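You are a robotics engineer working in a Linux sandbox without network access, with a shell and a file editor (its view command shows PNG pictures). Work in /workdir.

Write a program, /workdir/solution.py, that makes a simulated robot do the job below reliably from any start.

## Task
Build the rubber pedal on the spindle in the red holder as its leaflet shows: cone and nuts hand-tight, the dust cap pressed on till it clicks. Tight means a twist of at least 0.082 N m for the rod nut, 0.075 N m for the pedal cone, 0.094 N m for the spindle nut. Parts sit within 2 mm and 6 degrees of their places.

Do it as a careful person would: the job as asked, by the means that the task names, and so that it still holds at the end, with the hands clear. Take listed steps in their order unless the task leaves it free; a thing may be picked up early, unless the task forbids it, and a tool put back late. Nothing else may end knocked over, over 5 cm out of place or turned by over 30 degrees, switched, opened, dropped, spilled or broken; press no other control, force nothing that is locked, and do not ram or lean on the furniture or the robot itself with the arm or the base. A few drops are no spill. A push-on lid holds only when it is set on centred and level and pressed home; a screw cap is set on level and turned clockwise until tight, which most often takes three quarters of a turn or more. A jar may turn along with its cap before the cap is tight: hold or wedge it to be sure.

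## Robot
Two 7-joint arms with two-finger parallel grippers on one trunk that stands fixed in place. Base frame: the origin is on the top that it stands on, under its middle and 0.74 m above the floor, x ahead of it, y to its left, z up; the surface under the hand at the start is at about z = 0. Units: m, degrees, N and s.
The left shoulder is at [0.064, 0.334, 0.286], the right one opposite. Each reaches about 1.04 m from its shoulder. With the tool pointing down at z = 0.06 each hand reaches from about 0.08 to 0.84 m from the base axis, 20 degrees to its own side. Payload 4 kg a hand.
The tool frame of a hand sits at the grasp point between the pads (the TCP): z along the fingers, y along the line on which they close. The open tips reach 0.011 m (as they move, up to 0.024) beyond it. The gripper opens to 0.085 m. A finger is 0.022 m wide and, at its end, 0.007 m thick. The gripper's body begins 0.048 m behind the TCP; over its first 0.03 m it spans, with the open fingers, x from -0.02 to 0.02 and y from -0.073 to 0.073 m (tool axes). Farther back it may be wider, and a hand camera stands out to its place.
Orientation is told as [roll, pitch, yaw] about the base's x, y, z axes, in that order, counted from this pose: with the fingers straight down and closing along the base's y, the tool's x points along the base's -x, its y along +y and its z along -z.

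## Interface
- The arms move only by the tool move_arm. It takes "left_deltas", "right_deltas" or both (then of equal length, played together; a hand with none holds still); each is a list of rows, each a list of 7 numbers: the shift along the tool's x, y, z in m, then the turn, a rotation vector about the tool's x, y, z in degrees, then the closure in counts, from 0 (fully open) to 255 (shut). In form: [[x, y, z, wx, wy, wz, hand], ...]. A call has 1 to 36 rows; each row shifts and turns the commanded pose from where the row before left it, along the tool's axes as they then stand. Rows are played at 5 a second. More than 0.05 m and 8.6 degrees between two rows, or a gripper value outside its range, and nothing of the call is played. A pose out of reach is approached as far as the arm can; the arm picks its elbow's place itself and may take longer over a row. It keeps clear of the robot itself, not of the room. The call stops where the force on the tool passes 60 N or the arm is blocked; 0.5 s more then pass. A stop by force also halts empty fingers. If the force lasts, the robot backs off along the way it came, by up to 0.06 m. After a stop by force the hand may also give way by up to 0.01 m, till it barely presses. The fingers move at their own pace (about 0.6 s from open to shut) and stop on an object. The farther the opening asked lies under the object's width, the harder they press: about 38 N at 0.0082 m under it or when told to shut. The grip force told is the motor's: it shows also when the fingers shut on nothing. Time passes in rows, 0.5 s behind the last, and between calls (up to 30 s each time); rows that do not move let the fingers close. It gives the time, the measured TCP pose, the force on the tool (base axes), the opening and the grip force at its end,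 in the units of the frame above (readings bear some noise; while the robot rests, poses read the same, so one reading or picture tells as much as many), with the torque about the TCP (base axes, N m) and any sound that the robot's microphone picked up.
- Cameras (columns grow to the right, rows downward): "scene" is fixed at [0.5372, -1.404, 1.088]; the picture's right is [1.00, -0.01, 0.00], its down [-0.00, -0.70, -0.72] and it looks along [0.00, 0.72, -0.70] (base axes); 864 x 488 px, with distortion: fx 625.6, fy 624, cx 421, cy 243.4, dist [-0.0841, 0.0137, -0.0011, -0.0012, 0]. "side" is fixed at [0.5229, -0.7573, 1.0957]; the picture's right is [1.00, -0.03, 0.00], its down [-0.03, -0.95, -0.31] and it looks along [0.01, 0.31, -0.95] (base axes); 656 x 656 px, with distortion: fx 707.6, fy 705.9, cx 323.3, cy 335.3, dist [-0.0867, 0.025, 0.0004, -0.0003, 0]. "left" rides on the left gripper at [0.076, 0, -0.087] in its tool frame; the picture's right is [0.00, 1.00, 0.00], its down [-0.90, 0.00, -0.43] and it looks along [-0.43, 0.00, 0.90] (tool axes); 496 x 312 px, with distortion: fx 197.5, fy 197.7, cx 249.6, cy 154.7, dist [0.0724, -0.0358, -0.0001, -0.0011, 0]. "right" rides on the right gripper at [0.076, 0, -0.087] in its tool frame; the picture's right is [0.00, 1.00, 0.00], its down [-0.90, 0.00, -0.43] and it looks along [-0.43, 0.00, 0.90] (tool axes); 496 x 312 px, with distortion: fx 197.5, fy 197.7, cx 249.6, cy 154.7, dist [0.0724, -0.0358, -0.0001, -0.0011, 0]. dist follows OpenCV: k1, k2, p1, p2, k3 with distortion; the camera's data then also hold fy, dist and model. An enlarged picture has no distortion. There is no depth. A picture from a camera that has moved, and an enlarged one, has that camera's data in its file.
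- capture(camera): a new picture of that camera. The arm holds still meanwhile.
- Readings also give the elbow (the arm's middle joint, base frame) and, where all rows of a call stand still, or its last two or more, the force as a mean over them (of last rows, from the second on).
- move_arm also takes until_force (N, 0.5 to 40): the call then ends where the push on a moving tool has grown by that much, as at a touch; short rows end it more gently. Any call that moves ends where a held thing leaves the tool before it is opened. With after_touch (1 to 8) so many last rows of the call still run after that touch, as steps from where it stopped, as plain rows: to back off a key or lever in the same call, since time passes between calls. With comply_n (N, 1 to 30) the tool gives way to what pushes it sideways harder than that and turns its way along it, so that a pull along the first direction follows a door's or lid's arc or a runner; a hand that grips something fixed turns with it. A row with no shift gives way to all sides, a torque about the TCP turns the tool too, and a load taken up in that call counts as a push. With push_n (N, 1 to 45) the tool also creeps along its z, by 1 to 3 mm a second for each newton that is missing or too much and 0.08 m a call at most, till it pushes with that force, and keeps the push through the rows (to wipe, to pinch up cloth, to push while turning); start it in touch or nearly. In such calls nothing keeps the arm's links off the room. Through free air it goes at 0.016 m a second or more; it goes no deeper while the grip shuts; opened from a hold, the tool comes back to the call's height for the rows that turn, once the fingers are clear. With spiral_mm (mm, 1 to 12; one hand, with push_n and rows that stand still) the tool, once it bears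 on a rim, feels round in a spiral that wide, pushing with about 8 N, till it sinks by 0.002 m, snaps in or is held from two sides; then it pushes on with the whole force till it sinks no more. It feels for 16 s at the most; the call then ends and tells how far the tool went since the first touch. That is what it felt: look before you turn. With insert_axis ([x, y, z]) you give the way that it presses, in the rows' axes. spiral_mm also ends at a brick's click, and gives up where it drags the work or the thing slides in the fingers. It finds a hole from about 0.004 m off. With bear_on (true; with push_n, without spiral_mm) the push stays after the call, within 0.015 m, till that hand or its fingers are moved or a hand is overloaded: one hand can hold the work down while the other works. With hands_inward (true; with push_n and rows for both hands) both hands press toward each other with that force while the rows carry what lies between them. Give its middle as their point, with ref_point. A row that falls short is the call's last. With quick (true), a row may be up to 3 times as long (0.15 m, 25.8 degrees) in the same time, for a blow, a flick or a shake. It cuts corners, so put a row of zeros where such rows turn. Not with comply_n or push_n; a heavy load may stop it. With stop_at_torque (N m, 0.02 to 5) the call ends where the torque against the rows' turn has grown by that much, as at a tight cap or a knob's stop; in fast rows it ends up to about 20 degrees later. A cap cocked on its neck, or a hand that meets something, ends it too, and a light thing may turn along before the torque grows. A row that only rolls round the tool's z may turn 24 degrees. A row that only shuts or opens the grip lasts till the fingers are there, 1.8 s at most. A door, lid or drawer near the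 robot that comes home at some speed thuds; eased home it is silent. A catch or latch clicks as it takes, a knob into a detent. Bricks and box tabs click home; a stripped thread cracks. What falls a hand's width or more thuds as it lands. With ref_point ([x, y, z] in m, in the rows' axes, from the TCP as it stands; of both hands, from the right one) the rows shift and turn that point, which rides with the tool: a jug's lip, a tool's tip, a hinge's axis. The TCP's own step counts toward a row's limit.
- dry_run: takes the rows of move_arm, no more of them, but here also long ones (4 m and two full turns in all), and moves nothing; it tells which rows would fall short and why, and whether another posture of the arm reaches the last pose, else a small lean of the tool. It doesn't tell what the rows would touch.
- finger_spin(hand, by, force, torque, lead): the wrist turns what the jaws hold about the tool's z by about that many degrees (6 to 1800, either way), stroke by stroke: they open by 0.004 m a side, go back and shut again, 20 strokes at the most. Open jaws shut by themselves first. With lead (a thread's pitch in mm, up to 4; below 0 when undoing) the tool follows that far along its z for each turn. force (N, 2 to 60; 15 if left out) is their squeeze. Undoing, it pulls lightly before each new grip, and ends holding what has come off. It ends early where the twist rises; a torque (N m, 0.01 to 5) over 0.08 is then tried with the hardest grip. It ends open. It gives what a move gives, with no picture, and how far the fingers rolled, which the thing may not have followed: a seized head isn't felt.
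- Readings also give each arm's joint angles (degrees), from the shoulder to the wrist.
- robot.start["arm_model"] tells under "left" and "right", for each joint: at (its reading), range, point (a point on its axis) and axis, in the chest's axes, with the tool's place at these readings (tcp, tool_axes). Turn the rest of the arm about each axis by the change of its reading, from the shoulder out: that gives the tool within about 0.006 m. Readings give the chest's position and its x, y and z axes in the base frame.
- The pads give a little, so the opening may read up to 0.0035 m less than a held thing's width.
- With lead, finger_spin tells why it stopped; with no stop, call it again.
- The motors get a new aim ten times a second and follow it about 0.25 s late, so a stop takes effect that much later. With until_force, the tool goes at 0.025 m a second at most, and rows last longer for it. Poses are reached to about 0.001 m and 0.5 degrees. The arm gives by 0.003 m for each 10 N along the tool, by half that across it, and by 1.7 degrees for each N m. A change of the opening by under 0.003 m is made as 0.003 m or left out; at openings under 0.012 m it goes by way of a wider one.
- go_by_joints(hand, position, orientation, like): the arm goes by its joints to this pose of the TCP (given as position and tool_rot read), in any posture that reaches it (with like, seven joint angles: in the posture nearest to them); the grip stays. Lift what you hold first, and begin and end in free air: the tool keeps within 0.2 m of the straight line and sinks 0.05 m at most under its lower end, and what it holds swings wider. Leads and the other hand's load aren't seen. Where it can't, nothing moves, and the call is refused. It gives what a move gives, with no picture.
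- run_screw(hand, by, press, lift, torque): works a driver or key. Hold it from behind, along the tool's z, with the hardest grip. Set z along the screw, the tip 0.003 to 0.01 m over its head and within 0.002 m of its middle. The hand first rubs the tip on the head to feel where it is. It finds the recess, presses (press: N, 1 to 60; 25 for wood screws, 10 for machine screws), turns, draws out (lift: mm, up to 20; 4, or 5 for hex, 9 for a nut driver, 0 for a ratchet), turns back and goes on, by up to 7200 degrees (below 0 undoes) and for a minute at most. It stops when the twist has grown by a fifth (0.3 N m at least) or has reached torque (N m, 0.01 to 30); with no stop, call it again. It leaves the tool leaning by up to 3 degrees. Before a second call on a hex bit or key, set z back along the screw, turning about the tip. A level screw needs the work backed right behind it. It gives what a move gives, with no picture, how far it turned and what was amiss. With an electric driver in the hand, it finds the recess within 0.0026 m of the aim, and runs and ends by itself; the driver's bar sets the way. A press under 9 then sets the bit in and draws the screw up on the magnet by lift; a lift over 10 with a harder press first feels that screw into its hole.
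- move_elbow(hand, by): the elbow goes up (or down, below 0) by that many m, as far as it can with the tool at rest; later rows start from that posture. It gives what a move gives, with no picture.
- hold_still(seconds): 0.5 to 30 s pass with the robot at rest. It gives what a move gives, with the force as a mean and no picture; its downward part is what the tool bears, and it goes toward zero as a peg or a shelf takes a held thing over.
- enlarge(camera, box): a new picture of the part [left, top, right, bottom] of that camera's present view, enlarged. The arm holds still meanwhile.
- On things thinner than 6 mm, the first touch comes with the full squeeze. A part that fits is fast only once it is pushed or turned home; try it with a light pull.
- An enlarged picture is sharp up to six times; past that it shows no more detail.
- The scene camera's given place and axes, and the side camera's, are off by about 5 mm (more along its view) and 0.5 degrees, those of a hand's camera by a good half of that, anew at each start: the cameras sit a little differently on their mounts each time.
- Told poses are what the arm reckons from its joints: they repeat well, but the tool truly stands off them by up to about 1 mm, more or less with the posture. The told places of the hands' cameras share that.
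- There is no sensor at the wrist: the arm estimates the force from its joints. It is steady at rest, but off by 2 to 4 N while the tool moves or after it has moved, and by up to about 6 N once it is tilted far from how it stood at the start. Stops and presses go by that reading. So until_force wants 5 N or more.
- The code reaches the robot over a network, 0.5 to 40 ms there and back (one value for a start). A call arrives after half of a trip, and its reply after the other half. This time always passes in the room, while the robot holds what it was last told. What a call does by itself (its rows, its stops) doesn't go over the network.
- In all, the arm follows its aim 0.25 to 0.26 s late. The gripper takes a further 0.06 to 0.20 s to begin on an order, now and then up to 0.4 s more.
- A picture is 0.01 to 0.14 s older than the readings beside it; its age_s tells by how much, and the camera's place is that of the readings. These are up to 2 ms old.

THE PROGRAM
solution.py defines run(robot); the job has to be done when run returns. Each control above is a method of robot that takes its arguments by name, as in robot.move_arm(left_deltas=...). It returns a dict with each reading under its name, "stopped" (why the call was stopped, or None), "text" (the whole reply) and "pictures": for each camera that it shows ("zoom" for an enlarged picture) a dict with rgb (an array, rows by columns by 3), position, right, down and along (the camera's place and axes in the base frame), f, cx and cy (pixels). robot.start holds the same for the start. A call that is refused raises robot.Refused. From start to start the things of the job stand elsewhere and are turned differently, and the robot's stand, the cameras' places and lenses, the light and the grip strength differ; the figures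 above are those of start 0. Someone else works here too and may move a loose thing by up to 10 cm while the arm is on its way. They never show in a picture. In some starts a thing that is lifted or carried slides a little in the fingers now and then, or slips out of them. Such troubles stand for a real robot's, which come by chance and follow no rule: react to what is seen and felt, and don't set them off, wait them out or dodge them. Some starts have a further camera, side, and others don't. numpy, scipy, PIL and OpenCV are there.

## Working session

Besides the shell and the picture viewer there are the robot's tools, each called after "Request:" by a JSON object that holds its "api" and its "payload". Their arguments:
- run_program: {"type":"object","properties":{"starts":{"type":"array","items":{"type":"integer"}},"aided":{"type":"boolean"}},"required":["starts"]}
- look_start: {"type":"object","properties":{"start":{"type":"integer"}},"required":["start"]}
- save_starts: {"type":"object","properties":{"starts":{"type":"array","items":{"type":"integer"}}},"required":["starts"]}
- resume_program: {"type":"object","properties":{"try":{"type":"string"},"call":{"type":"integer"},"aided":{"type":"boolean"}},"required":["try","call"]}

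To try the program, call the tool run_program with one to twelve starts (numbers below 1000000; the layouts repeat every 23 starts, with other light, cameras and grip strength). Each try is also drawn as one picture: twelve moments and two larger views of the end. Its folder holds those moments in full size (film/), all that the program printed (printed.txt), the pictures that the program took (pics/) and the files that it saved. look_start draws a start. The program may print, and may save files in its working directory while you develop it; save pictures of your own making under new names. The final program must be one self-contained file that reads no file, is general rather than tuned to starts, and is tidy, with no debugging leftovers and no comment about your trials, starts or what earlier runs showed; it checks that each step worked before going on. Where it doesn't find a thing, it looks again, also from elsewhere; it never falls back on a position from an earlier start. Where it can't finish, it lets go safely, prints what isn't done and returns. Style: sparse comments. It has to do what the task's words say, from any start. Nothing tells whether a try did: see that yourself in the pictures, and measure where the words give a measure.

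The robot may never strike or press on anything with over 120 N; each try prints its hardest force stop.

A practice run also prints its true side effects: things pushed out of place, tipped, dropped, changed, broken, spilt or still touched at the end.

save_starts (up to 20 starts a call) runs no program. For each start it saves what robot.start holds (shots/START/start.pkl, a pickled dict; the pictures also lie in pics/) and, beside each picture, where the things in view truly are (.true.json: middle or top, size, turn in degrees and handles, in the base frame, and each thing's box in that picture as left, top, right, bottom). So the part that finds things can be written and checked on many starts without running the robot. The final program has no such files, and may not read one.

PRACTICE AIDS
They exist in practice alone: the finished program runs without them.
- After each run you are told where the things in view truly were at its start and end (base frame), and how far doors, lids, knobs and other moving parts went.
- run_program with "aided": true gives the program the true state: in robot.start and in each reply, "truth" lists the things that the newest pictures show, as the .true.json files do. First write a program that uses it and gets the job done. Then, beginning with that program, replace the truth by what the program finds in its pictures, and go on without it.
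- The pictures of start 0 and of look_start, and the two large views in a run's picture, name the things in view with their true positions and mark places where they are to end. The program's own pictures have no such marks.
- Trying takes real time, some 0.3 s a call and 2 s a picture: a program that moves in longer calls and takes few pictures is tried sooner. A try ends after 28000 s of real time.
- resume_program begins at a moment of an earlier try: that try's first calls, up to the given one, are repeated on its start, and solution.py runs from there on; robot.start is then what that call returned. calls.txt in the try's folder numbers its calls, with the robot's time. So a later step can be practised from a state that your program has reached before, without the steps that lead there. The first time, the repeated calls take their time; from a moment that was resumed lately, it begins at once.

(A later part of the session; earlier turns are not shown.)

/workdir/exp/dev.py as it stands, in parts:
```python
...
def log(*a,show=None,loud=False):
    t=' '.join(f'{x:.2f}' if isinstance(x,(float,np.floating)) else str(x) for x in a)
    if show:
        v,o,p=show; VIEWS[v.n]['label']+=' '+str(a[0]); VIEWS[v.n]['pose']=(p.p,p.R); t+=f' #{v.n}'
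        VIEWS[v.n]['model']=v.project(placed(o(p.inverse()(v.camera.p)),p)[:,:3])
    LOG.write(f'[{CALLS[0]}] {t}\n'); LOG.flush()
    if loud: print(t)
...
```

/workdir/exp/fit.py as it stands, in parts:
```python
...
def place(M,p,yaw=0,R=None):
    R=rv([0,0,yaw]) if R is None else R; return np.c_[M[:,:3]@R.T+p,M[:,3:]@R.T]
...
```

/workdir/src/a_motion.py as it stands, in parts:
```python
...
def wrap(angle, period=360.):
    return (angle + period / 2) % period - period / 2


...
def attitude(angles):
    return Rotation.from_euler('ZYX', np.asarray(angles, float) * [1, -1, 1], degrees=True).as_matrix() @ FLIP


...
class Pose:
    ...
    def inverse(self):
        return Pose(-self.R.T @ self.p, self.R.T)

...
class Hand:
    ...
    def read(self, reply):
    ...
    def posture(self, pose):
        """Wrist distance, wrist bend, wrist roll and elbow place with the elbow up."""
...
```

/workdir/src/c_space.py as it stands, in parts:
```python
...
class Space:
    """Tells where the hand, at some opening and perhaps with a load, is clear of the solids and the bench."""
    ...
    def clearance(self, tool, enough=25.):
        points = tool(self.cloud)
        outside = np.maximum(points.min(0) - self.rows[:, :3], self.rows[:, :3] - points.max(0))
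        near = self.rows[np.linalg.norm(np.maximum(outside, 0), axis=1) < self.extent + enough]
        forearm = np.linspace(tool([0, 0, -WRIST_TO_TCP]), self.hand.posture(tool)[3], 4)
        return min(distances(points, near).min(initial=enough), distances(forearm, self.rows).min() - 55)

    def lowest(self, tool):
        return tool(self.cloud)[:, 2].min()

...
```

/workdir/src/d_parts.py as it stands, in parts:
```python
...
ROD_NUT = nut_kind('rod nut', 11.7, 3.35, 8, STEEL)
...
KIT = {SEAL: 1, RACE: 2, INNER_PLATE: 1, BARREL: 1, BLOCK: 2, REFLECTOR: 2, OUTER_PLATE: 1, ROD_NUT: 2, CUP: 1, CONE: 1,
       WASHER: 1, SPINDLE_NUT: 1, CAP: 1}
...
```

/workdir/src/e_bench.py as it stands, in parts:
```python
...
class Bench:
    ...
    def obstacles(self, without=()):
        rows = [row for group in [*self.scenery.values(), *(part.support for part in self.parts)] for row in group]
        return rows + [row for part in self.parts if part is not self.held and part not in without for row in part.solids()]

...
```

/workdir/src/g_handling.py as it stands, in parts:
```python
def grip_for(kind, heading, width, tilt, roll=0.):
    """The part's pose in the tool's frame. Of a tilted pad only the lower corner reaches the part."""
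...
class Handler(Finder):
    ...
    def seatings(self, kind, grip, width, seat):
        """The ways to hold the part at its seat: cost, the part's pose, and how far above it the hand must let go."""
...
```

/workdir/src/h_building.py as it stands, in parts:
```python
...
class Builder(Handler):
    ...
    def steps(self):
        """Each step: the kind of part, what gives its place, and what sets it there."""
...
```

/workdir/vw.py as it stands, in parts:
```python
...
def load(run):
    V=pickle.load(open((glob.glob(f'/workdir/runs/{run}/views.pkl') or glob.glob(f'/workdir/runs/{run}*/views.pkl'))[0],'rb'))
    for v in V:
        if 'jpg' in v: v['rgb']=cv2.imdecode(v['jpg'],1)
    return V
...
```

```bash
cd /workdir && cat > tmp/t31.py <<'E'
import re,json,sys,numpy as np
from tmp.sv import *
def nums(s): return np.array([float(x) for x in re.findall(r'-?\d+\.\d*',s)])
run=sys.argv[1]
for s in eval(sys.argv[2]):
    T=json.load(open(f'shots/{s%23}/pics/000_scene.true.json'))['things']; out=[]
    for l in open(f'runs/{run}_start{s}/log.txt'):
        if '] cal' in l: print(s,l.strip())
        if 'STEP' in l: name=l.split('STEP')[1].rsplit(' ',1)[0].strip().split(' ',1)[1]; k=[k for k in KIT if k.name==name][0]
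        if '] both' in l: p=nums(l.split('both')[1])[:3]; z=p[2]-k.rest
        if '] at' in l: out.append(f'{name[:3]}{name[-2:]} {z:+.1f}/{nums(l.split("at")[1])[2]:+.1f}')
    print('   ',' '.join(out))
E
./py tmp/t31.py 026 "[1,3,4,5,6,7,8,9,11]"; grep -A22 "STEP 1 " runs/026_start6/log.txt | grep -v "inspect2\|SAVED" | cut -c1-150
```

```text
1 [28] cal [0.94 0.41 2.07] [ 658.43 -317.69    0.09] -44.97
    dusal +0.2/+1.1 balce -0.9/+0.4 innte +0.8/-0.0 barel +0.1/+0.3 treck +0.4/+0.2 treck +0.2/+0.7 treck +0.3/+0.2 refor +1.0/-0.5 refor +0.9/+0.2 outte +0.8/+0.3 rodut +0.1/+0.6 rodut +0.2/+0.4 racup -0.3/-0.2 balce -0.4/+0.3 conne -0.1/+0.0 braer -0.2/-0.5 spiut +0.9/+0.6 dusap +0.2/-0.6
3 [28] cal [-1.29  0.84  5.32] [ 658.61 -318.18    0.46] -45.13
    dusal +1.2/+0.1 balce +1.5/-0.4 innte +0.9/+0.0 barel +0.5/-0.0 treck +0.0/+0.5 treck +0.3/-0.2 refor +1.0/-0.4 refor +1.3/-0.1 outte +1.7/+0.6 rodut +0.1/+0.3 rodut +0.1/+0.9 racup +0.3/+0.1 balce +0.1/-0.3 conne +1.5/-0.7 braer +0.1/-0.6 spiut +0.9/+0.4 dusap +0.7/+0.5
4 [28] cal [ 0.26  1.13 -3.33] [ 657.41 -318.65   -0.19] -44.97
    dusal -2.2/-0.5 balce +0.4/+0.3 innte +0.3/+1.1 barel -0.7/+0.7 treck -0.8/-0.0 treck -1.1/+0.7 refor -0.0/+0.8 refor +0.4/-0.6 outte -0.4/+0.1 rodut -0.8/+0.5
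5 [30] cal [-1.11 -1.26  0.89] [ 658.43 -317.28   -0.29] -44.93
    dusal -0.5/-0.4 balce +0.1/+0.1 innte +0.5/+0.9
6 [30] cal [ 0.48  2.68 -3.11] [ 657.32 -389.9    -0.49] -44.99
    dusal -1.0/-0.1 balce -1.4/-0.6 innte -0.9/-0.8 innte -0.3/+0.0 barel -1.1/-0.1 treck -1.1/+0.9 treck -0.9/+1.1 treck -1.1/+0.1 refor -0.4/-0.3 refor -0.7/-0.3 outte -0.8/+0.4 rodut -0.7/+0.5 rodut -0.9/+0.1 racup -0.7/+0.7 balce -1.0/+0.1 conne -0.7/+0.7 braer -1.2/+0.7 spiut -1.1/+0.8 dusap -0.8/+1.1
7 [31] cal [ 0.21 -4.62  2.27] [ 657.57 -318.17   -0.82] -44.82
    dusal -0.4/-0.5 balce -1.1/+0.5 innte +0.7/-0.6 barel -1.1/-0.4 treck -0.2/-0.2 treck -0.8/-0.1 refor -0.7/+0.1 refor -0.5/+1.2 outte +0.6/+0.4 rodut -0.1/+0.1 rodut -0.9/+0.7 rodut +113.3/+0.3
8 [30] cal [-0.84 -0.74  5.61] [ 657.96 -388.18   -0.18] -45.04
    dusal -0.0/+0.1 balce +0.9/+0.0 innte +1.2/-0.3 barel -0.1/+0.1 treck -1.1/+0.5 treck +0.5/+0.2 refor +0.2/+0.1 refor +0.3/+0.5 outte +0.1/-0.1 rodut -0.1/-0.3 rodut -0.1/-0.0 racup -0.4/+0.6 balce -0.4/-0.3 conne -0.0/+0.2 braer -0.0/+0.4 spiut -0.3/+0.1 dusap -0.4/-0.5
9 [28] cal [-0.66  0.64 -3.3 ] [ 658.22 -318.28   -0.36] -45.11
    dusal +0.1/-0.4 balce -0.1/+0.8 innte +0.9/+1.3 barel -0.1/+0.3 treck +0.1/+0.2 treck +0.5/+0.5 refor -1.0/-0.7 refor +0.9/+1.0 outte +0.3/+0.0 rodut -0.3/-0.7 rodut -0.2/-0.1
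11 [28] cal [-1.48 -2.38  2.91] [ 657.42 -318.12   -0.62] -44.99
    dusal -1.4/-0.9 balce -0.4/+0.1 innte +0.3/+0.3 barel -0.3/-0.2 treck -1.1/-0.6 treck -0.8/-0.9 refor -0.3/-0.1 refor -0.0/-0.5 outte -0.4/+0.1 rodut -0.7/+0.2 rodut -1.2/+1.0 racup -0.9/-0.1 balce -0.8/+0.3 conne -0.7/+0.6 braer -0.6/+0.3 spiut -0.3/+0.2 dusap -1.4/-0.5
[118] === STEP 1 ball race 39.30
[120] sight ball race [ 423.17 -273.08   18.46] 0.26 0.74 0.36 #33
[120] grip ball race 42.95 [-59.74  25.    -0.  ] 20.60 room 8.15
[123] hover [ 0.45 -0.12  0.  ] 0.57 #34
[123] both [ 423.23 -273.11   17.55] 0.26 0.66
[125] at [ 0.07 -0.03 -0.6 ]
[126] gap 21.10 36.80 [0.1 1.2 0.3]
[127] held [-0.51  0.28 -0.  ] [-0.   -0.01 -0.  ] 0.68 0.71 21.10 loose [ 0.33  0.03 -0.51] 0.07 #35
[127] true [ 1.29 -0.41 -2.92] tilt 2 dyaw -0.3
[129] held [ 0.18  0.17 -0.  ] [-0.   -0.01 -0.01] 0.65 0.70 21.10 loose [ 0.35 -0.04 -0.52] 0.26 #36
[129] true [ 0.79 -0.19 -2.51] tilt 2 dyaw -0.3
[129] seat [15.04 25.12  0.31] 4
[132] target [-0.07  0.12 -0.02] 0.00 0.77 #37
[134] held [-0.93 -0.25 -0.  ] [0. 0. 0.] 0.65 0.55 21.10 loose [-0.09  0.    0.22] 0.34 #38
[134] true [ 2.76 -1.16 -2.97] tilt 1 dyaw -0.3
[139] settled [-0.33  0.69  0.82]
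[140] sink 133.50 -> [  0.36   1.   132.81] [-1.4  2.   1.6] None
[141] sink 41.98 -> [ 1.11  1.79 40.91] [-3.6 -0.2  3.2] None
[142] sink 37.98 -> [ 1.41  1.39 38.91] [-4.8 -0.3  3.7] None
[149] inspect ball race [ 0.34 -0.05 -2.09] 0.00 0.79 #39
[149] INSPECT FAILED ball race
[150]   WORLD pedal ball race [ 658. -389.   36.] holder [-0.2  1.1 36.5] yaw 55.00 tilt 0
```

```bash
cd /workdir && grep -A200 "STEP 6 " runs/026_start7/log.txt | grep -v "inspect2\|SAVED\|true\|held\|hover\|both\|] at\|sight" | cut -c1-150 | head -75
```

```text
[267] === STEP 6 reflector 43.32
[269] grip reflector 38.48 [-9.5 -0.   0. ] 14.70 room 21.43
[276] gap 15.00 38.20 [ 2.2 -0.6  1.7]
[279] seat [-45.06   0.35  -0.26] 15
[281] target [-0.87 -0.47  0.06] -0.64 0.70 #77
[288] settled [ 0.4  -0.1  -0.81]
[289] sink 105 -> [ 26.61 -26.96 105.29] [ 1.1  0.9 -2. ] None
[291] sink 99 -> [ 25.31 -25.66  98.99] [ 1.6  1.1 -0.4] None
[293] sink 71 -> [ 25.69 -26.28  71.38] [ 1.4  0.6 -1.7] None
[300] inspect reflector [ 0.2  -0.12  2.09] 0.68 0.54 #79
[300] INSPECT FAILED reflector
[301]   WORLD pedal reflector [ 683. -344.   81.] holder [36.2 -0.4 81.8] yaw -45.00 tilt 0
[301] === STEP 7 reflector 43.93
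[303] grip reflector 41.51 [-12.14  10.     0.  ] 14.70 room 21.42
[309] gap 15.00 33.30 [ 0.4  0.6 -0.7]
[312] seat [-45.47  10.06  -0.19] 15
[315] target [1.07 0.88 0.02] 0.04 0.69 #85
[322] settled [-0.21 -0.73 -0.13]
[323] sink 105 -> [-26.38  27.66 104.67] [ 1.2  1.4 -0.2] None
[325] sink 99 -> [-25.28  27.06  98.47] [ 0.3  1.7 -0.5] None
[327] sink 71 -> [-25.58  26.86  71.77] [ 0.5 -0.4 -1.7] None
[334] inspect reflector [-0.66  0.22  0.65] 0.04 0.68 #87
[335]   WORLD pedal reflector [ 632. -290.   81.] holder [-38.    2.   81.8] yaw -45.00 tilt 0
[335] === STEP 8 outer plate 44.48
[337] grip outer plate 124.89 [-53.52  45.     8.  ] 26.40 room 4.51
[342] gap 26.90 36.60 [ 1.9  1.1 -1.6]
[345] seat [-46.4   44.86   8.95] 0
[348] target [-1.26 -1.26  0.  ] 0.00 0.00 #93
[351] settled [-0.03 -0.07  0.53]
[352] sink 127 -> [  0.07  -0.46 126.53] [ 1.1  2.7 -2.9] None
[357] STOPPED move_arm stopped in row 8 (right hand): the force on the tool changed by as much as was asked; the commanded pose now lies on the row's 
[357] sink 115.00 -> [  0.44   1.21 122.28] [1.2 1.2 0.5] stopped in row 8 (right hand): the force on the tool changed by as much as was asked; the co
[358] sink 115.00 -> [ -0.29   0.47 116.68] [-0.4  1.9  2.6] None
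[359] STOPPED move_arm stopped in row 2 (right hand): the force on the tool changed by as much as was asked; the commanded pose now lies on the row's 
[359] sink 111 -> [ -0.13   0.18 116.46] [1.3 2.  0.8] stopped in row 2 (right hand): the force on the tool changed by as much as was asked; the comma
[360] STOPPED move_arm stopped in row 6 (right hand): the force on the tool changed by as much as was asked; the commanded pose now lies on the row's 
[360] sink 105 -> [ -0.32   0.19 116.55] [1.6 1.7 1.4] stopped in row 6 (right hand): the force on the tool changed by as much as was asked; the comma
[362] STOPPED move_arm stopped in row 6 (right hand): the force on the tool changed by as much as was asked; the commanded pose now lies on the row's 
[362] sink 105 -> [ -0.16   0.02 116.33] [3.1 1.3 0.4] stopped in row 6 (right hand): the force on the tool changed by as much as was asked; the comma
[370] inspect outer plate [0.13 0.51 0.02] 1.25 0.85 #95
[371]   WORLD outer plate [ 658. -317.  109.] holder [ -0.5   1.1 109.8] yaw -44.00 tilt 0
[371] === STEP 9 rod nut 45.30
[373] grip rod nut 8.14 [-47.53  -0.     0.  ] 11.70 room 25.00
[379] gap 11.90 35.90 [ 0.4  0.8 -0.3]
[382] seat [-14.95   0.24  -0.14] 0
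[384] target [ 0.61  0.55 -0.01] 0.00 0.52 #101
[391] settled [-0.13 -0.16  0.2 ]
[392] sink 115.00 -> [ 21.01 -20.08 117.  ] [ 0.9 -0.3  2.3] None
[393] sink 114.00 -> [ 21.6  -20.4  116.81] [ 1.3 -1.2  4.7] None
[400] spin 720.00 5 None [-1.21 -0.51  4.43] [-179.45   -0.6     0.8 ] 19.00
[402] spin 720.00 5 None [-1.01 -0.51  1.73] [-180.15   -1.1     0.4 ] 19.00
[404] spin 720.00 5 None [-2.11  0.49  4.43] [-179.95   -0.7     1.  ] 18.70
[406] spin 22.00 2 the twist at the wrist rose to the torque asked for [-0.31 -2.41  1.33] [-28.05  -0.2    0.8 ] 19.00
[408] spin 22.00 2 the twist at the wrist rose to the torque asked for [-0.71 -1.61  1.43] [-34.55   0.     0.2 ] 21.10
[415] inspect rod nut [-0.18 -0.44 -0.54] 27.67 0.71 #103
[416]   WORLD pedal reflector [ 631. -292.   81.] holder [-37.3  -0.2  81.8] yaw -44.00 tilt 0
[416]   WORLD rod nut [ 678. -338.  114.] holder [ 28.5   0.3 114.8] yaw 162.00 tilt 0
[416] === STEP 10 rod nut 46.32
[418] grip rod nut 10.44 [23.74  5.    0.  ] 11.70 room 17.41
[426] gap 11.90 37.80 [ 2.1 -0.1  0.5]
[429] seat [-14.59   5.03   0.02] 0
[431] target [-0.06 -0.71  0.  ] -0.00 0.73 #109
[434] settled [0.19 0.06 0.32]
[435] sink 115.00 -> [-20.86  19.99 115.83] [ 1.5 -0.9 -0.3] None
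[436] sink 114.00 -> [-20.76  20.09 115.83] [ 0.8 -0.8  2. ] None
[443] spin 720.00 5 None [0.32 0.98 3.82] [-179.75   -0.8    -0.7 ] 19.00
[445] spin 720.00 5 None [-0.28  0.68  1.12] [-180.35   -0.9    -0.7 ] 19.00
[447] spin 720.00 5 None [-0.68 -0.02  0.22] [-180.05   -1.1     0.2 ] 19.00
[449] spin 22.00 2 the twist at the wrist rose to the torque asked for [-0.88  0.38  0.82] [-33.95  -0.2    0.2 ] 19.00
[451] spin 31.00 1 the grip shut on nothing [14.82 -7.22  3.82] [23.65 -0.2   1.1 ] 28.90
[453] spin 0.00 0 the jaws are shut, and hold nothing [18.92 -4.12  3.52] [4.05 0.3  0.7 ] 32.00
[455] spin 0.00 0 the jaws are shut, and hold nothing [18.92 -4.22  3.72] [3.55 0.7  0.7 ] 32.00
[457] spin 0.00 0 the jaws are shut, and hold nothing [19.02 -4.32  3.72] [3.65 0.5  1.  ] 32.00
[459] spin 0.00 0 the jaws are shut, and hold nothing [19.02 -4.32  3.82] [3.85 0.5  1.1 ] 32.00
[461] spin 0.00 0 the jaws are shut, and hold nothing [19.02 -4.32  3.82] [3.55 0.5  1.1 ] 32.00
```

```bash
cd /workdir && sed -n '441,456p' runs/026_start7/calls.txt | tr '\n' ';'; ls runs/026_start7/film runs/026_start7/pics | tr '\n' ' ' | cut -c1-700; grep -n "HEARD\|STOPPED" runs/026_start7/log.txt | grep -v "changed by as much" | cut -c1-200; grep -h "spin " runs/026_start*/log.txt | grep -v "720.00" | cut -c1-30,75-150 | awk '{printf "%s | ", $0; if (NR%2==0) print ""}' | cut -c1-230 | head -50
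```

```text
441 836.1 s move_arm;442 837.8 s move_arm;443 885.8 s finger_spin;444 891.3 s move_arm;445 939.0 s finger_spin;446 944.8 s move_arm;447 992.3 s finger_spin;448 998.1 s move_arm;449 1009.9 s finger_spin;450 1011.6 s move_arm;451 1044.7 s finger_spin;452 1046.6 s move_arm;453 1055.8 s finger_spin;454 1058.0 s move_arm;455 1067.2 s finger_spin;456 1069.4 s move_arm;runs/026_start7/film: 00_0s.png 01_37s.png 02_84s.png 03_129s.png 04_182s.png 05_254s.png 06_316s.png 07_443s.png 08_650s.png 09_939s.png 10_1045s.png 11_1215s.png  runs/026_start7/pics: 000_left.json 000_left.png 000_right.json 000_right.png 000_scene.json 000_scene.png 000_side.json 000_side.png 004_zoom.json 004_zoom.png 005_zoom.json 005_zoom.png 007_zoom.json 007_zoom.png 008_zoom.json 008_zoom.png 012_zoom.json 012_zoom.png 013_zoom.json 013_zoom.png 015_zoom.json 015_zoom.png 016_zoom.json 016_zoom.png 019_zoom.json 019_zoom.png 020_zoom.json 020_zoom.png 022_zoom.json 022_zoom.png 023_zoom.json 023_zoom.png 027_zoom.json 027_zoom.png 028_zoom.json 028_zoom.png 031_zoom.json 031_zoom.
293:[465] STOPPED move_arm stopped in row 7 (right hand): the arm was blocked (hand on something outside); the commanded pose is now the measured one
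314:[485] STOPPED move_arm stopped in row 8 (right hand): the held thing left the tool; the commanded pose is now the measured one
[453] spin 32.00 2 the twist a.53  0.53  0.13] [11.03 -0.5  -0.  ] 19.10 | [455] spin 1.00 2 the twist at7 1.33 2.43] [-5.47 -0.1   0.2 ] 20.30 | 
[502] spin 32.00 2 the twist a.53 -0.31 -0.18] [12.43 -0.1   0.2 ] 19.10 | [504] spin 2.00 2 the twist at7 0.59 0.62] [-8.67  0.1  -0.1 ] 20.70 | 
[600] spin 346.00 4 the twist 0.13 -1.17 -0.23] [-123.44    0.2    -0.3 ] 28.50 | [602] spin 2.00 2 the twist at57  1.33 -0.13] [-11.14  -0.    -0.1 ] 28.90 | 
[672] spin 680.00 6 the twist 0.92 -0.18 -0.44] [-147.77   -0.7    -0.1 ] 20.30 | [674] spin 2.00 2 the twist at38  1.22 -0.74] [-11.47  -0.1    0.3 ] 21.10 | 
[413] spin 22.00 2 the twist a.16 -1.28  1.14] [-36.36   0.     0.4 ] 19.60 | [415] spin 52.00 2 the twist a.46  0.12  0.04] [-6.56  0.2   0.3 ] 21.60 | 
[460] spin 11.00 2 the twist a.57 -0.32  2.34] [-28.36  -0.     0.3 ] 19.60 | [462] spin 22.00 2 the twist a.37 -0.72  1.74] [-32.86   0.2    0.3 ] 21.60 | 
[571] spin 550.00 5 it turns tN m [ 0.22 -0.29 -1.35] [-201.56   -0.6     0.5 ] 28.80 | [573] spin 237.00 4 it turns tN m [ 0.22 -0.19 -1.05] [-75.36   0.     0.3 ] 28.80 | 
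[575] spin 237.00 4 the twist 0.12 -0.29 -1.25] [-75.76  -0.3    0.4 ] 28.80 | [577] spin 534.00 6 the twist 0.22 -0.09  0.85] [-148.66   -0.1     0.6 ] 28.80 | 
[645] spin 680.00 6 it turns tN m [ 0.35 -0.65  0.74] [-151.26    0.6    -0.  ] 20.90 | [647] spin 2.00 2 the twist at05 -0.85  0.64] [-17.36  -0.     0.2 ] 21.10 | 
[649] spin 12.00 2 the twist a.15 -0.45  0.84] [-22.06   0.1   -0.  ] 22.40 | [405] spin 12.00 2 the twist a.32 -1.13  1.36] [-24.89   0.3    0.2 ] 19.10 | 
[407] spin 32.00 2 the twist a.42 -2.03  0.36] [21.61  0.    0.7 ] 21.20 | [451] spin 22.00 2 the twist a.65  0.37  0.66] [-33.13  -0.6   -0.2 ] 19.10 | 
[453] spin 42.00 2 the twist a.25 -0.03  0.26] [8.27 0.5  0.  ] 21.20 | [554] spin 346.00 4 the twist 0.13 -0.45  1.68] [-126.69   -0.8     0.2 ] 28.80 | 
[556] spin 2.00 2 the twist at43 -0.75  2.28] [-8.39 -0.3   0.5 ] 28.30 | [624] spin 681.00 6 the twist 0.08 -0.65 -1.54] [-147.     0.2   -0.4] 20.40 | 
[626] spin 3.00 2 the twist at02 -0.15 -1.34] [-11.    0.   -0.1] 21.20 | [412] spin 42.00 2 the twist a.21 -1.31 -2.09] [10.23 -0.1   0.1 ] 19.20 | 
[414] spin 0.00 2 the twist at09 -0.01 -1.09] [-0.87 -0.1   0.1 ] 20.50 | [476] spin 12.00 2 the twist a02 0.57 1.22] [-25.88   0.2    0.1 ] 19.00 | 
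[478] spin 31.00 1 the grip sh0.    -1.2 ] 0.00 | [480] spin 12.00 2 the twist a.08 -0.13  0.72] [-18.88   0.5   -0.  ] 20.40 | 
[482] spin 1.00 2 the twist at38  0.47  0.92] [-9.38 -0.   -0.  ] 20.10 | [526] spin 22.00 2 the twist a.52 -1.1   0.72] [-29.68  -0.3    0.3 ] 19.00 | 
[528] spin 32.00 2 the twist a82 1.2  0.52] [23.52  0.1   0.  ] 21.10 | [639] spin 347.00 4 the twist 0.56 -0.13 -0.12] [-122.88   -0.4    -0.4 ] 28.60 | 
[641] spin 2.00 2 the twist at16  0.07 -1.92] [-10.58   0.2    0.1 ] 28.60 | [716] spin 680.00 5 the grip s   1.1     1.5 ] 3.10 | 
[718] spin 3.00 2 the twist at7 0.34 0.13] [-7.37 -0.1  -0.1 ] 20.10 | [720] spin 3.00 2 the twist at13  0.04  0.73] [-10.87  -0.     0.3 ] 21.10 | 
[406] spin 22.00 2 the twist a.31 -2.41  1.33] [-28.05  -0.2    0.8 ] 19.00 | [408] spin 22.00 2 the twist a.71 -1.61  1.43] [-34.55   0.     0.2 ] 21.10 | 
[449] spin 22.00 2 the twist a.88  0.38  0.82] [-33.95  -0.2    0.2 ] 19.00 | [451] spin 31.00 1 the grip sh2   1.1 ] 28.90 | 
[453] spin 0.00 0 the jaws are[4.05 0.3  0.7 ] 32.00 | [455] spin 0.00 0 the jaws are[3.55 0.7  0.7 ] 32.00 | 
[457] spin 0.00 0 the jaws are[3.65 0.5  1.  ] 32.00 | [459] spin 0.00 0 the jaws are[3.85 0.5  1.1 ] 32.00 | 
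[461] spin 0.00 0 the jaws are[3.55 0.5  1.1 ] 32.00 | [463] spin 0.00 0 the jaws are[3.75 0.9  1.  ] 32.00 | 
[404] spin 11.00 2 the twist a.14 -0.55  0.29] [-27.55   0.5    0.1 ] 19.30 | [406] spin 31.00 2 the twist a.84 -1.15  1.19] [23.15 -0.3   0.6 ] 21.20 | 
[453] spin 25.00 2 the twist a.77 -2.02 -0.41] [-37.71   0.4    0.4 ] 19.30 | [455] spin 32.00 1 the grip sh1   0.4 ] 29.20 | 
[457] spin 1.00 1 the grip shu.4    0.1 ] 0.00 | [459] spin 41.00 1 the grip sh  -0.3    0.1 ] 0.00 | 
[461] spin 22.00 2 the twist a.93 -1.12 -0.01] [-30.61  -0.4    0.  ] 19.30 | [463] spin 67.00 3 the twist a.23 -0.12  0.99] [-45.31   0.1    0.1 ] 41.20 | 
[567] spin 602.00 7 the twist 0.58  0.05  0.04] [-72.32  -0.1   -0.1 ] 28.80 | [569] spin 2.00 2 the twist at52  0.75 -1.46] [-7.22  0.    0.1 ] 28.80 | 
[635] spin 680.00 6 the twist 0.3   0.64 -1.02] [-151.52    0.      0.6 ] 20.90 | [637] spin 11.00 2 the twist a.2   0.14  1.08] [-13.12   0.2    0.  ] 21.20 | 
[416] spin 47.00 2 the twist a.25  0.08  5.57] [-57.53   0.3    1.  ] 19.00 | [418] spin 61.00 3 the twist a.65 -0.02  4.67] [-73.83  -0.3    1.2 ] 19.00 | 
```

```bash
cd /workdir && for s in 3 6 8 11; do echo "### $s"; grep "spin \|STEP 9\|STEP 10\|STEP 13\|STEP 15\|HEARD\|inspect rod\|inspect cone\|inspect spin\|WORLD rod\|WORLD pedal cone\|WORLD spindle" runs/026_start$s/log.txt | grep -v "720.00 5 None" | sed 's/the twist at the wrist rose to the torque asked for/TORQUE/' | cut -c1-210; done
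```

```text
### 3
[369] === STEP 9 rod nut 46.09
[405] spin 12.00 2 TORQUE [-0.32 -1.13  1.36] [-24.89   0.3    0.2 ] 19.10
[407] spin 32.00 2 TORQUE [-1.42 -2.03  0.36] [21.61  0.    0.7 ] 21.20
[414] inspect rod nut [ 0.26  0.01 -0.85] 23.61 0.70 #103
[415]   WORLD rod nut [ 679. -339.  114.] holder [ 29.1  -0.2 113.5] yaw 38.00 tilt 0
[415] === STEP 10 rod nut 47.08
[451] spin 22.00 2 TORQUE [-0.65  0.37  0.66] [-33.13  -0.6   -0.2 ] 19.10
[453] spin 42.00 2 TORQUE [ 0.25 -0.03  0.26] [8.27 0.5  0.  ] 21.20
[460] inspect rod nut [ 0.24  0.65 -0.23] 11.09 0.72 #111
[461]   WORLD rod nut [ 637. -298.  114.] holder [-29.5  -1.1 113.5] yaw 26.00 tilt 0
[518] === STEP 13 cone 50.45
[554] spin 346.00 4 TORQUE [-0.13 -0.45  1.68] [-126.69   -0.8     0.2 ] 28.80
[556] spin 2.00 2 TORQUE [-0.43 -0.75  2.28] [-8.39 -0.3   0.5 ] 28.30
[563] inspect cone [ 0.26 -0.29 -0.71] -0.00 0.70 #135
[564]   WORLD pedal cone [ 658. -318.  121.] holder [ -0.6  -0.3 120.5] yaw -108.00 tilt 0
[593] === STEP 15 spindle nut 51.80
[624] spin 681.00 6 TORQUE [-0.08 -0.65 -1.54] [-147.     0.2   -0.4] 20.40
[626] spin 3.00 2 TORQUE [ 0.02 -0.15 -1.34] [-11.    0.   -0.1] 21.20
[633] inspect spindle nut [ 0.16 -0.22 -0.44] -10.82 0.81 #151
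[634]   WORLD spindle nut [ 658. -318.  133.] holder [ -0.6  -0.3 132.5] yaw -56.00 tilt 0
[684] HEARD snap
### 6
[290] HEARD thud
[437] === STEP 9 rod nut 52.65
[476] spin 12.00 2 TORQUE [0.02 0.57 1.22] [-25.88   0.2    0.1 ] 19.00
[478] spin 31.00 1 the grip shut on nothing [ 9.52 -3.13  7.02] [-26.68  -0.    -1.2 ] 0.00
[480] spin 12.00 2 TORQUE [-0.08 -0.13  0.72] [-18.88   0.5   -0.  ] 20.40
[482] spin 1.00 2 TORQUE [-0.38  0.47  0.92] [-9.38 -0.   -0.  ] 20.10
[489] inspect rod nut [-0.32 -0.61 -1.43] -6.38 0.79 #117
[490]   WORLD rod nut [ 677. -410.  114.] holder [ 28.1  -0.3 114.5] yaw 129.00 tilt 0
[490] === STEP 10 rod nut 53.64
[526] spin 22.00 2 TORQUE [ 0.52 -1.1   0.72] [-29.68  -0.3    0.3 ] 19.00
[528] spin 32.00 2 TORQUE [0.82 1.2  0.52] [23.52  0.1   0.  ] 21.10
[535] inspect rod nut [-0.35 -1.01 -1.4 ] 24.72 0.73 #125
[536]   WORLD rod nut [ 637. -369.  114.] holder [-29.1   0.4 114.5] yaw -20.00 tilt 0
[601] === STEP 13 cone 56.95
[639] spin 347.00 4 TORQUE [ 0.56 -0.13 -0.12] [-122.88   -0.4    -0.4 ] 28.60
[641] spin 2.00 2 TORQUE [ 0.16  0.07 -1.92] [-10.58   0.2    0.1 ] 28.60
[648] inspect cone [-0.03 -0.2  -0.57] -0.00 0.74 #149
[649]   WORLD pedal cone [ 658. -389.  121.] holder [ -0.2   1.1 121.5] yaw -115.00 tilt 0
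[680] === STEP 15 spindle nut 58.48
[716] spin 680.00 5 the grip shut on nothing [-0.43  0.34  5.83] [-140.67    1.1     1.5 ] 3.10
[718] spin 3.00 2 TORQUE [0.17 0.34 0.13] [-7.37 -0.1  -0.1 ] 20.10
[720] spin 3.00 2 TORQUE [-0.13  0.04  0.73] [-10.87  -0.     0.3 ] 21.10
[727] inspect spindle nut [-0.09  0.05 -0.98] -10.67 0.76 #165
[728]   WORLD spindle nut [ 658. -389.  133.] holder [ -0.2   1.1 133.5] yaw 124.00 tilt 0
[756] HEARD snap
### 8
[365] === STEP 9 rod nut 46.17
[404] spin 11.00 2 TORQUE [ 1.14 -0.55  0.29] [-27.55   0.5    0.1 ] 19.30
[406] spin 31.00 2 TORQUE [ 0.84 -1.15  1.19] [23.15 -0.3   0.6 ] 21.20
[413] inspect rod nut [ 0.08 -0.74 -0.15] 25.64 0.70 #103
[414]   WORLD rod nut [ 678. -410.  114.] holder [ 29.6  -1.2 114.2] yaw -139.00 tilt 0
[414] === STEP 10 rod nut 47.13
[453] spin 25.00 2 TORQUE [-3.77 -2.02 -0.41] [-37.71   0.4    0.4 ] 19.30
[455] spin 32.00 1 the grip shut on nothing [13.93 -4.52  2.69] [23.09 -1.1   0.4 ] 29.20
[457] spin 1.00 1 the grip shut on nothing [15.53  5.98 -1.11] [-12.31   0.4    0.1 ] 0.00
[459] spin 41.00 1 the grip shut on nothing [-16.87  -1.42  -1.61] [-27.41  -0.3    0.1 ] 0.00
[461] spin 22.00 2 TORQUE [ 0.93 -1.12 -0.01] [-30.61  -0.4    0.  ] 19.30
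[463] spin 67.00 3 TORQUE [ 0.23 -0.12  0.99] [-45.31   0.1    0.1 ] 41.20
[470] inspect rod nut [2.81 0.04 0.25] 16.99 0.71 #111
[471]   WORLD rod nut [ 681. -410.  113.] holder [ 31.7   0.9 113.2] yaw -138.00 tilt 2
[471]   WORLD rod nut [ 641. -368.  115.] holder [-26.3   2.3 115.2] yaw -148.00 tilt 2
[531] === STEP 13 cone 50.84
[567] spin 602.00 7 TORQUE [-0.58  0.05  0.04] [-72.32  -0.1   -0.1 ] 28.80
[569] spin 2.00 2 TORQUE [ 0.52  0.75 -1.46] [-7.22  0.    0.1 ] 28.80
[576] inspect cone [ 0.26  0.26 -0.63] -0.00 0.67 #135
[577]   WORLD rod nut [ 639. -368.  114.] holder [-27.7   0.8 114.2] yaw -148.00 tilt 1
[577]   WORLD pedal cone [ 658. -389.  121.] holder [  0.6  -0.5 121.2] yaw -164.00 tilt 0
[605] === STEP 15 spindle nut 52.28
[635] spin 680.00 6 TORQUE [-0.3   0.64 -1.02] [-151.52    0.      0.6 ] 20.90
[637] spin 11.00 2 TORQUE [-0.2   0.14  1.08] [-13.12   0.2    0.  ] 21.20
[644] inspect spindle nut [ 0.23  0.11 -0.61] -13.27 0.80 #151
[645]   WORLD spindle nut [ 658. -389.  133.] holder [  0.6  -0.5 133.2] yaw 2.00 tilt 0
[664] HEARD snap
### 11
[376] === STEP 9 rod nut 46.12
[413] spin 22.00 2 TORQUE [-1.16 -1.28  1.14] [-36.36   0.     0.4 ] 19.60
[415] spin 52.00 2 TORQUE [-0.46  0.12  0.04] [-6.56  0.2   0.3 ] 21.60
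[422] inspect rod nut [-0.23  0.05 -0.99] -1.60 0.76 #103
[423]   WORLD rod nut [ 677. -339.  114.] holder [ 28.6  -0.9 114.6] yaw 73.00 tilt 0
[423] === STEP 10 rod nut 47.10
[460] spin 11.00 2 TORQUE [-0.57 -0.32  2.34] [-28.36  -0.     0.3 ] 19.60
[462] spin 22.00 2 TORQUE [-0.37 -0.72  1.74] [-32.86   0.2    0.3 ] 21.60
[469] inspect rod nut [-0.55 -0.07 -0.69] -30.79 0.76 #111
[470]   WORLD rod nut [ 636. -298.  114.] holder [-29.4  -0.9 114.6] yaw -136.00 tilt 1
[535] === STEP 13 cone 50.79
[571] spin 550.00 5 it turns too hard, or the strokes slip, at about 0.15 N m [ 0.22 -0.29 -1.35] [-201.56   -0.6     0.5 ] 28.80
[573] spin 237.00 4 it turns too hard, or the strokes slip, at about 0.15 N m [ 0.22 -0.19 -1.05] [-75.36   0.     0.3 ] 28.80
[575] spin 237.00 4 TORQUE [ 0.12 -0.29 -1.25] [-75.76  -0.3    0.4 ] 28.80
[577] spin 534.00 6 TORQUE [ 0.22 -0.09  0.85] [-148.66   -0.1     0.6 ] 28.80
[584] inspect cone [ 0.28 -0.05  0.58] -0.00 0.66 #135
[585]   WORLD pedal cone [ 658. -318.  121.] holder [  0.3   0.5 121.6] yaw -123.00 tilt 0
[611] === STEP 15 spindle nut 52.40
[645] spin 680.00 6 it turns too hard, or the strokes slip, at about 0.13 N m [ 0.35 -0.65  0.74] [-151.26    0.6    -0.  ] 20.90
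[647] spin 2.00 2 TORQUE [ 0.05 -0.85  0.64] [-17.36  -0.     0.2 ] 21.10
[649] spin 12.00 2 TORQUE [ 0.15 -0.45  0.84] [-22.06   0.1   -0.  ] 22.40
[656] inspect spindle nut [-0.1  -0.17 -1.43] -21.91 0.86 #151
[657]   WORLD spindle nut [ 658. -318.  133.] holder [  0.3   0.5 133.6] yaw 173.00 tilt 0
[682] HEARD snap
```

```bash
cd /workdir && cat > tmp/st.py <<'E'
# offline job from a saved state
from tmp.sv import *
import os,types
os.makedirs('/tmp/scratch',exist_ok=True); _c=os.getcwd(); os.chdir('/tmp/scratch'); exec(open('/workdir/exp/dev.py').read(),G); os.chdir(_c)
G['log']=lambda *a,**k:print(*[round(x,2) if isinstance(x,float) else x for x in a])
def job_at(path):
    s=pickle.load(open('/workdir/runs/'+path,'rb')); r=types.SimpleNamespace(start=s['start'])
    j=G['restore'](Builder,r,path); j.hand.pose=Pose(j.hand.aim,attitude(j.hand.angles)); return j
E
cat > tmp/t32.py <<'E'
from tmp.st import *
j=job_at('026_start4/state_10.pkl'); kind,place,_=j.steps()[10]; seat=place().seat
part=[p for p in j.parts if p.kind is ROD_NUT and not p.fitted][0]; print(part.pose.p,part.pose.yaw,j.holder.inverse()(part.pose.p), j.holder.inverse()(np.array(j.scenery['leaflet'][0][:3])))
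sp=Space(j.hand,j.obstacles([part]),11.7+11)
for (h,w),tilt,roll in itertools.product(kind.holds,range(30,70,5),(0,-10,10,-20,20,-30,30)):
    g=grip_for(kind,h,w,tilt,roll); tool=part.pose@g.inverse()
    if j.hand.posture(tool)[0]<735: print(round(wrap(h+part.pose.yaw)),tilt,roll,np.array(j.hand.posture(tool)[:3]),'room',round(sp.clearance(tool),1),'low',round(sp.lowest(tool),1),[round(o[0]) for o in j.seatings(kind,g,w,seat)])
E
./py tmp/t32.py | head -70
```

```text
[ 997.42 -404.34   -0.19] 69.31201417045413 [301.12 179.66   0.  ] [ -0.64 207.69 130.17]
-21 40 10 [727.37  37.38 -13.8 ] room 4.4 low -0.5 [21, 31, 42]
-21 40 20 [723.27  34.45   8.46] room 14.4 low -2.8 [31, 34, 55, 58]
-21 40 30 [730.79  42.28  23.86] room 24.7 low -5.0 [42, 57, 66]
-21 45 0 [723.46  35.09 -38.19] room -7.2 low 2.0 [16, 18, 25, 42]
-21 45 10 [707.93  22.6  -17.46] room 3.2 low -0.3 [23, 42]
-21 45 20 [704.6   21.77  19.97] room 9.4 low -2.5 [31, 31, 35, 55]
-21 45 30 [713.74  31.15  41.57] room 19.2 low -4.5 [39, 59, 67]
-21 50 0 [706.55  24.89 -55.34] room -5.0 low 2.0 [17, 22, 30, 45]
-21 50 -10 [733.89  46.4  -51.36] room -14.7 low -0.1 [17, 24, 32, 46]
-21 50 10 [690.91  11.37 -29.5 ] room 1.5 low -0.1 [24, 43]
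-21 50 20 [688.26  12.59  43.55] room 6.4 low -2.1 [32, 37, 56]
-21 50 30 [698.83  25.09  62.53] room 14.0 low -3.9 [35, 60, 67]
-21 55 0 [692.39  19.87 -81.12] room -7.0 low 2.0 [19, 25, 51]
-21 55 -10 [720.45  37.21 -70.91] room -19.3 low 0.1 [18, 28, 55]
-21 55 10 [676.65   4.91 -95.91] room -1.5 low 0.1 [25, 45]
-21 55 20 [674.57   9.34  96.88] room 4.3 low -1.6 [34, 37, 58]
-21 55 30 [686.35  22.95  87.11] room 9.1 low -3.3 [50, 60, 68]
-21 60 0 [ 681.32   20.18 -109.8 ] room -7.4 low 2.0 [20, 28, 54]
-21 60 -10 [709.93  34.41 -88.7 ] room -22.4 low 0.3 [18, 31, 59]
-21 60 10 [ 665.49   11.02 -155.95] room -3.8 low 0.3 [25, 41]
-21 60 20 [663.87  14.15 138.41] room 1.6 low -1.2 [33, 61]
-21 60 30 [676.6   24.4  110.08] room 4.5 low -2.6 [40, 69]
-21 65 0 [ 673.63   24.36 -130.59] room -6.7 low 1.9 [21, 31, 59]
-21 65 -10 [ 702.61   34.88 -104.79] room -21.0 low 0.6 [19, 63]
-21 65 10 [ 657.76   19.39 -167.  ] room -14.2 low 0.6 [26, 43]
-21 65 20 [656.45  21.39 154.75] room -1.7 low -0.7 [33, 64]
-21 65 30 [669.82  28.22 127.46] room 0.9 low -4.7 [71]
39 30 -30 [725.76  36.35  28.29] room -4.1 low -5.9 [24, 43]
39 35 -30 [710.69  24.81  29.79] room -4.4 low -5.5 [25, 44]
39 40 -20 [722.42  34.32  54.28] room 0.8 low -2.8 [20, 43, 51]
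39 40 -30 [697.13  15.58  36.86] room -4.7 low -5.0 [24, 37, 44]
39 45 -20 [710.08  26.9   67.96] room 0.3 low -2.5 [20, 46, 47]
39 45 -30 [685.32   8.45  61.45] room -5.0 low -4.5 [23, 38, 49]
39 50 -20 [699.8   23.2   86.55] room -0.1 low -2.1 [21, 22, 49]
39 50 -30 [675.48   7.39 122.19] room -5.3 low -3.9 [22, 38, 54]
39 55 -10 [727.49  41.99  82.48] room 18.3 low 0.1 [18, 28, 55]
39 55 -20 [691.79  23.07 106.52] room 1.5 low -1.6 [19, 26, 55]
39 55 -30 [667.8   12.85 153.58] room -5.5 low -3.3 [24, 39, 57]
39 60 -10 [721.92  40.44  94.66] room 19.1 low 0.3 [18, 31, 59]
39 60 -20 [686.22  25.74 122.72] room 2.9 low -1.2 [29, 58, 59]
39 60 -30 [662.47  19.51 162.93] room -3.0 low -2.6 [26, 60]
39 65 -10 [718.93  41.17 104.83] room 18.2 low 0.6 [19, 63]
39 65 -20 [683.26  29.96 133.63] room 2.1 low -0.7 [31, 63]
39 65 -30 [659.65  26.09 166.17] room -0.7 low -4.7 [29, 67]
```

```bash
cd /workdir && grep -A6 "STEP 10" runs/026_start4/log.txt | cut -c1-150; python3 - <<'E'
import cv2,numpy as np
a=cv2.imread('/workdir/runs/026_start4/snap_10_0.png'); b=cv2.imread('/workdir/runs/026_start7/snap_10_0.png'); print(a.shape,b.shape)
h=min(a.shape[0],b.shape[0]); cv2.imwrite('/workdir/tmp/m1.png',np.hstack([a[:h],b[:h]]))
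E
```

```text
[422] === STEP 10 rod nut 46.91
[424] sight rod nut [ 997.1  -404.9    -0.21] 69.80 0.85 0.71 #105
[424] TROUBLE 10 the rod nut cannot be reached
[430] sight rod nut [ 997.43 -404.97   -0.22] 70.32 0.78 0.63 #106
[430] TROUBLE 10 the rod nut cannot be reached
[436] sight rod nut [ 996.6  -404.92   -0.23] 70.73 0.82 0.72 #107
[436] TROUBLE 10 the rod nut cannot be reached
(486, 864, 3) (486, 864, 3)
```

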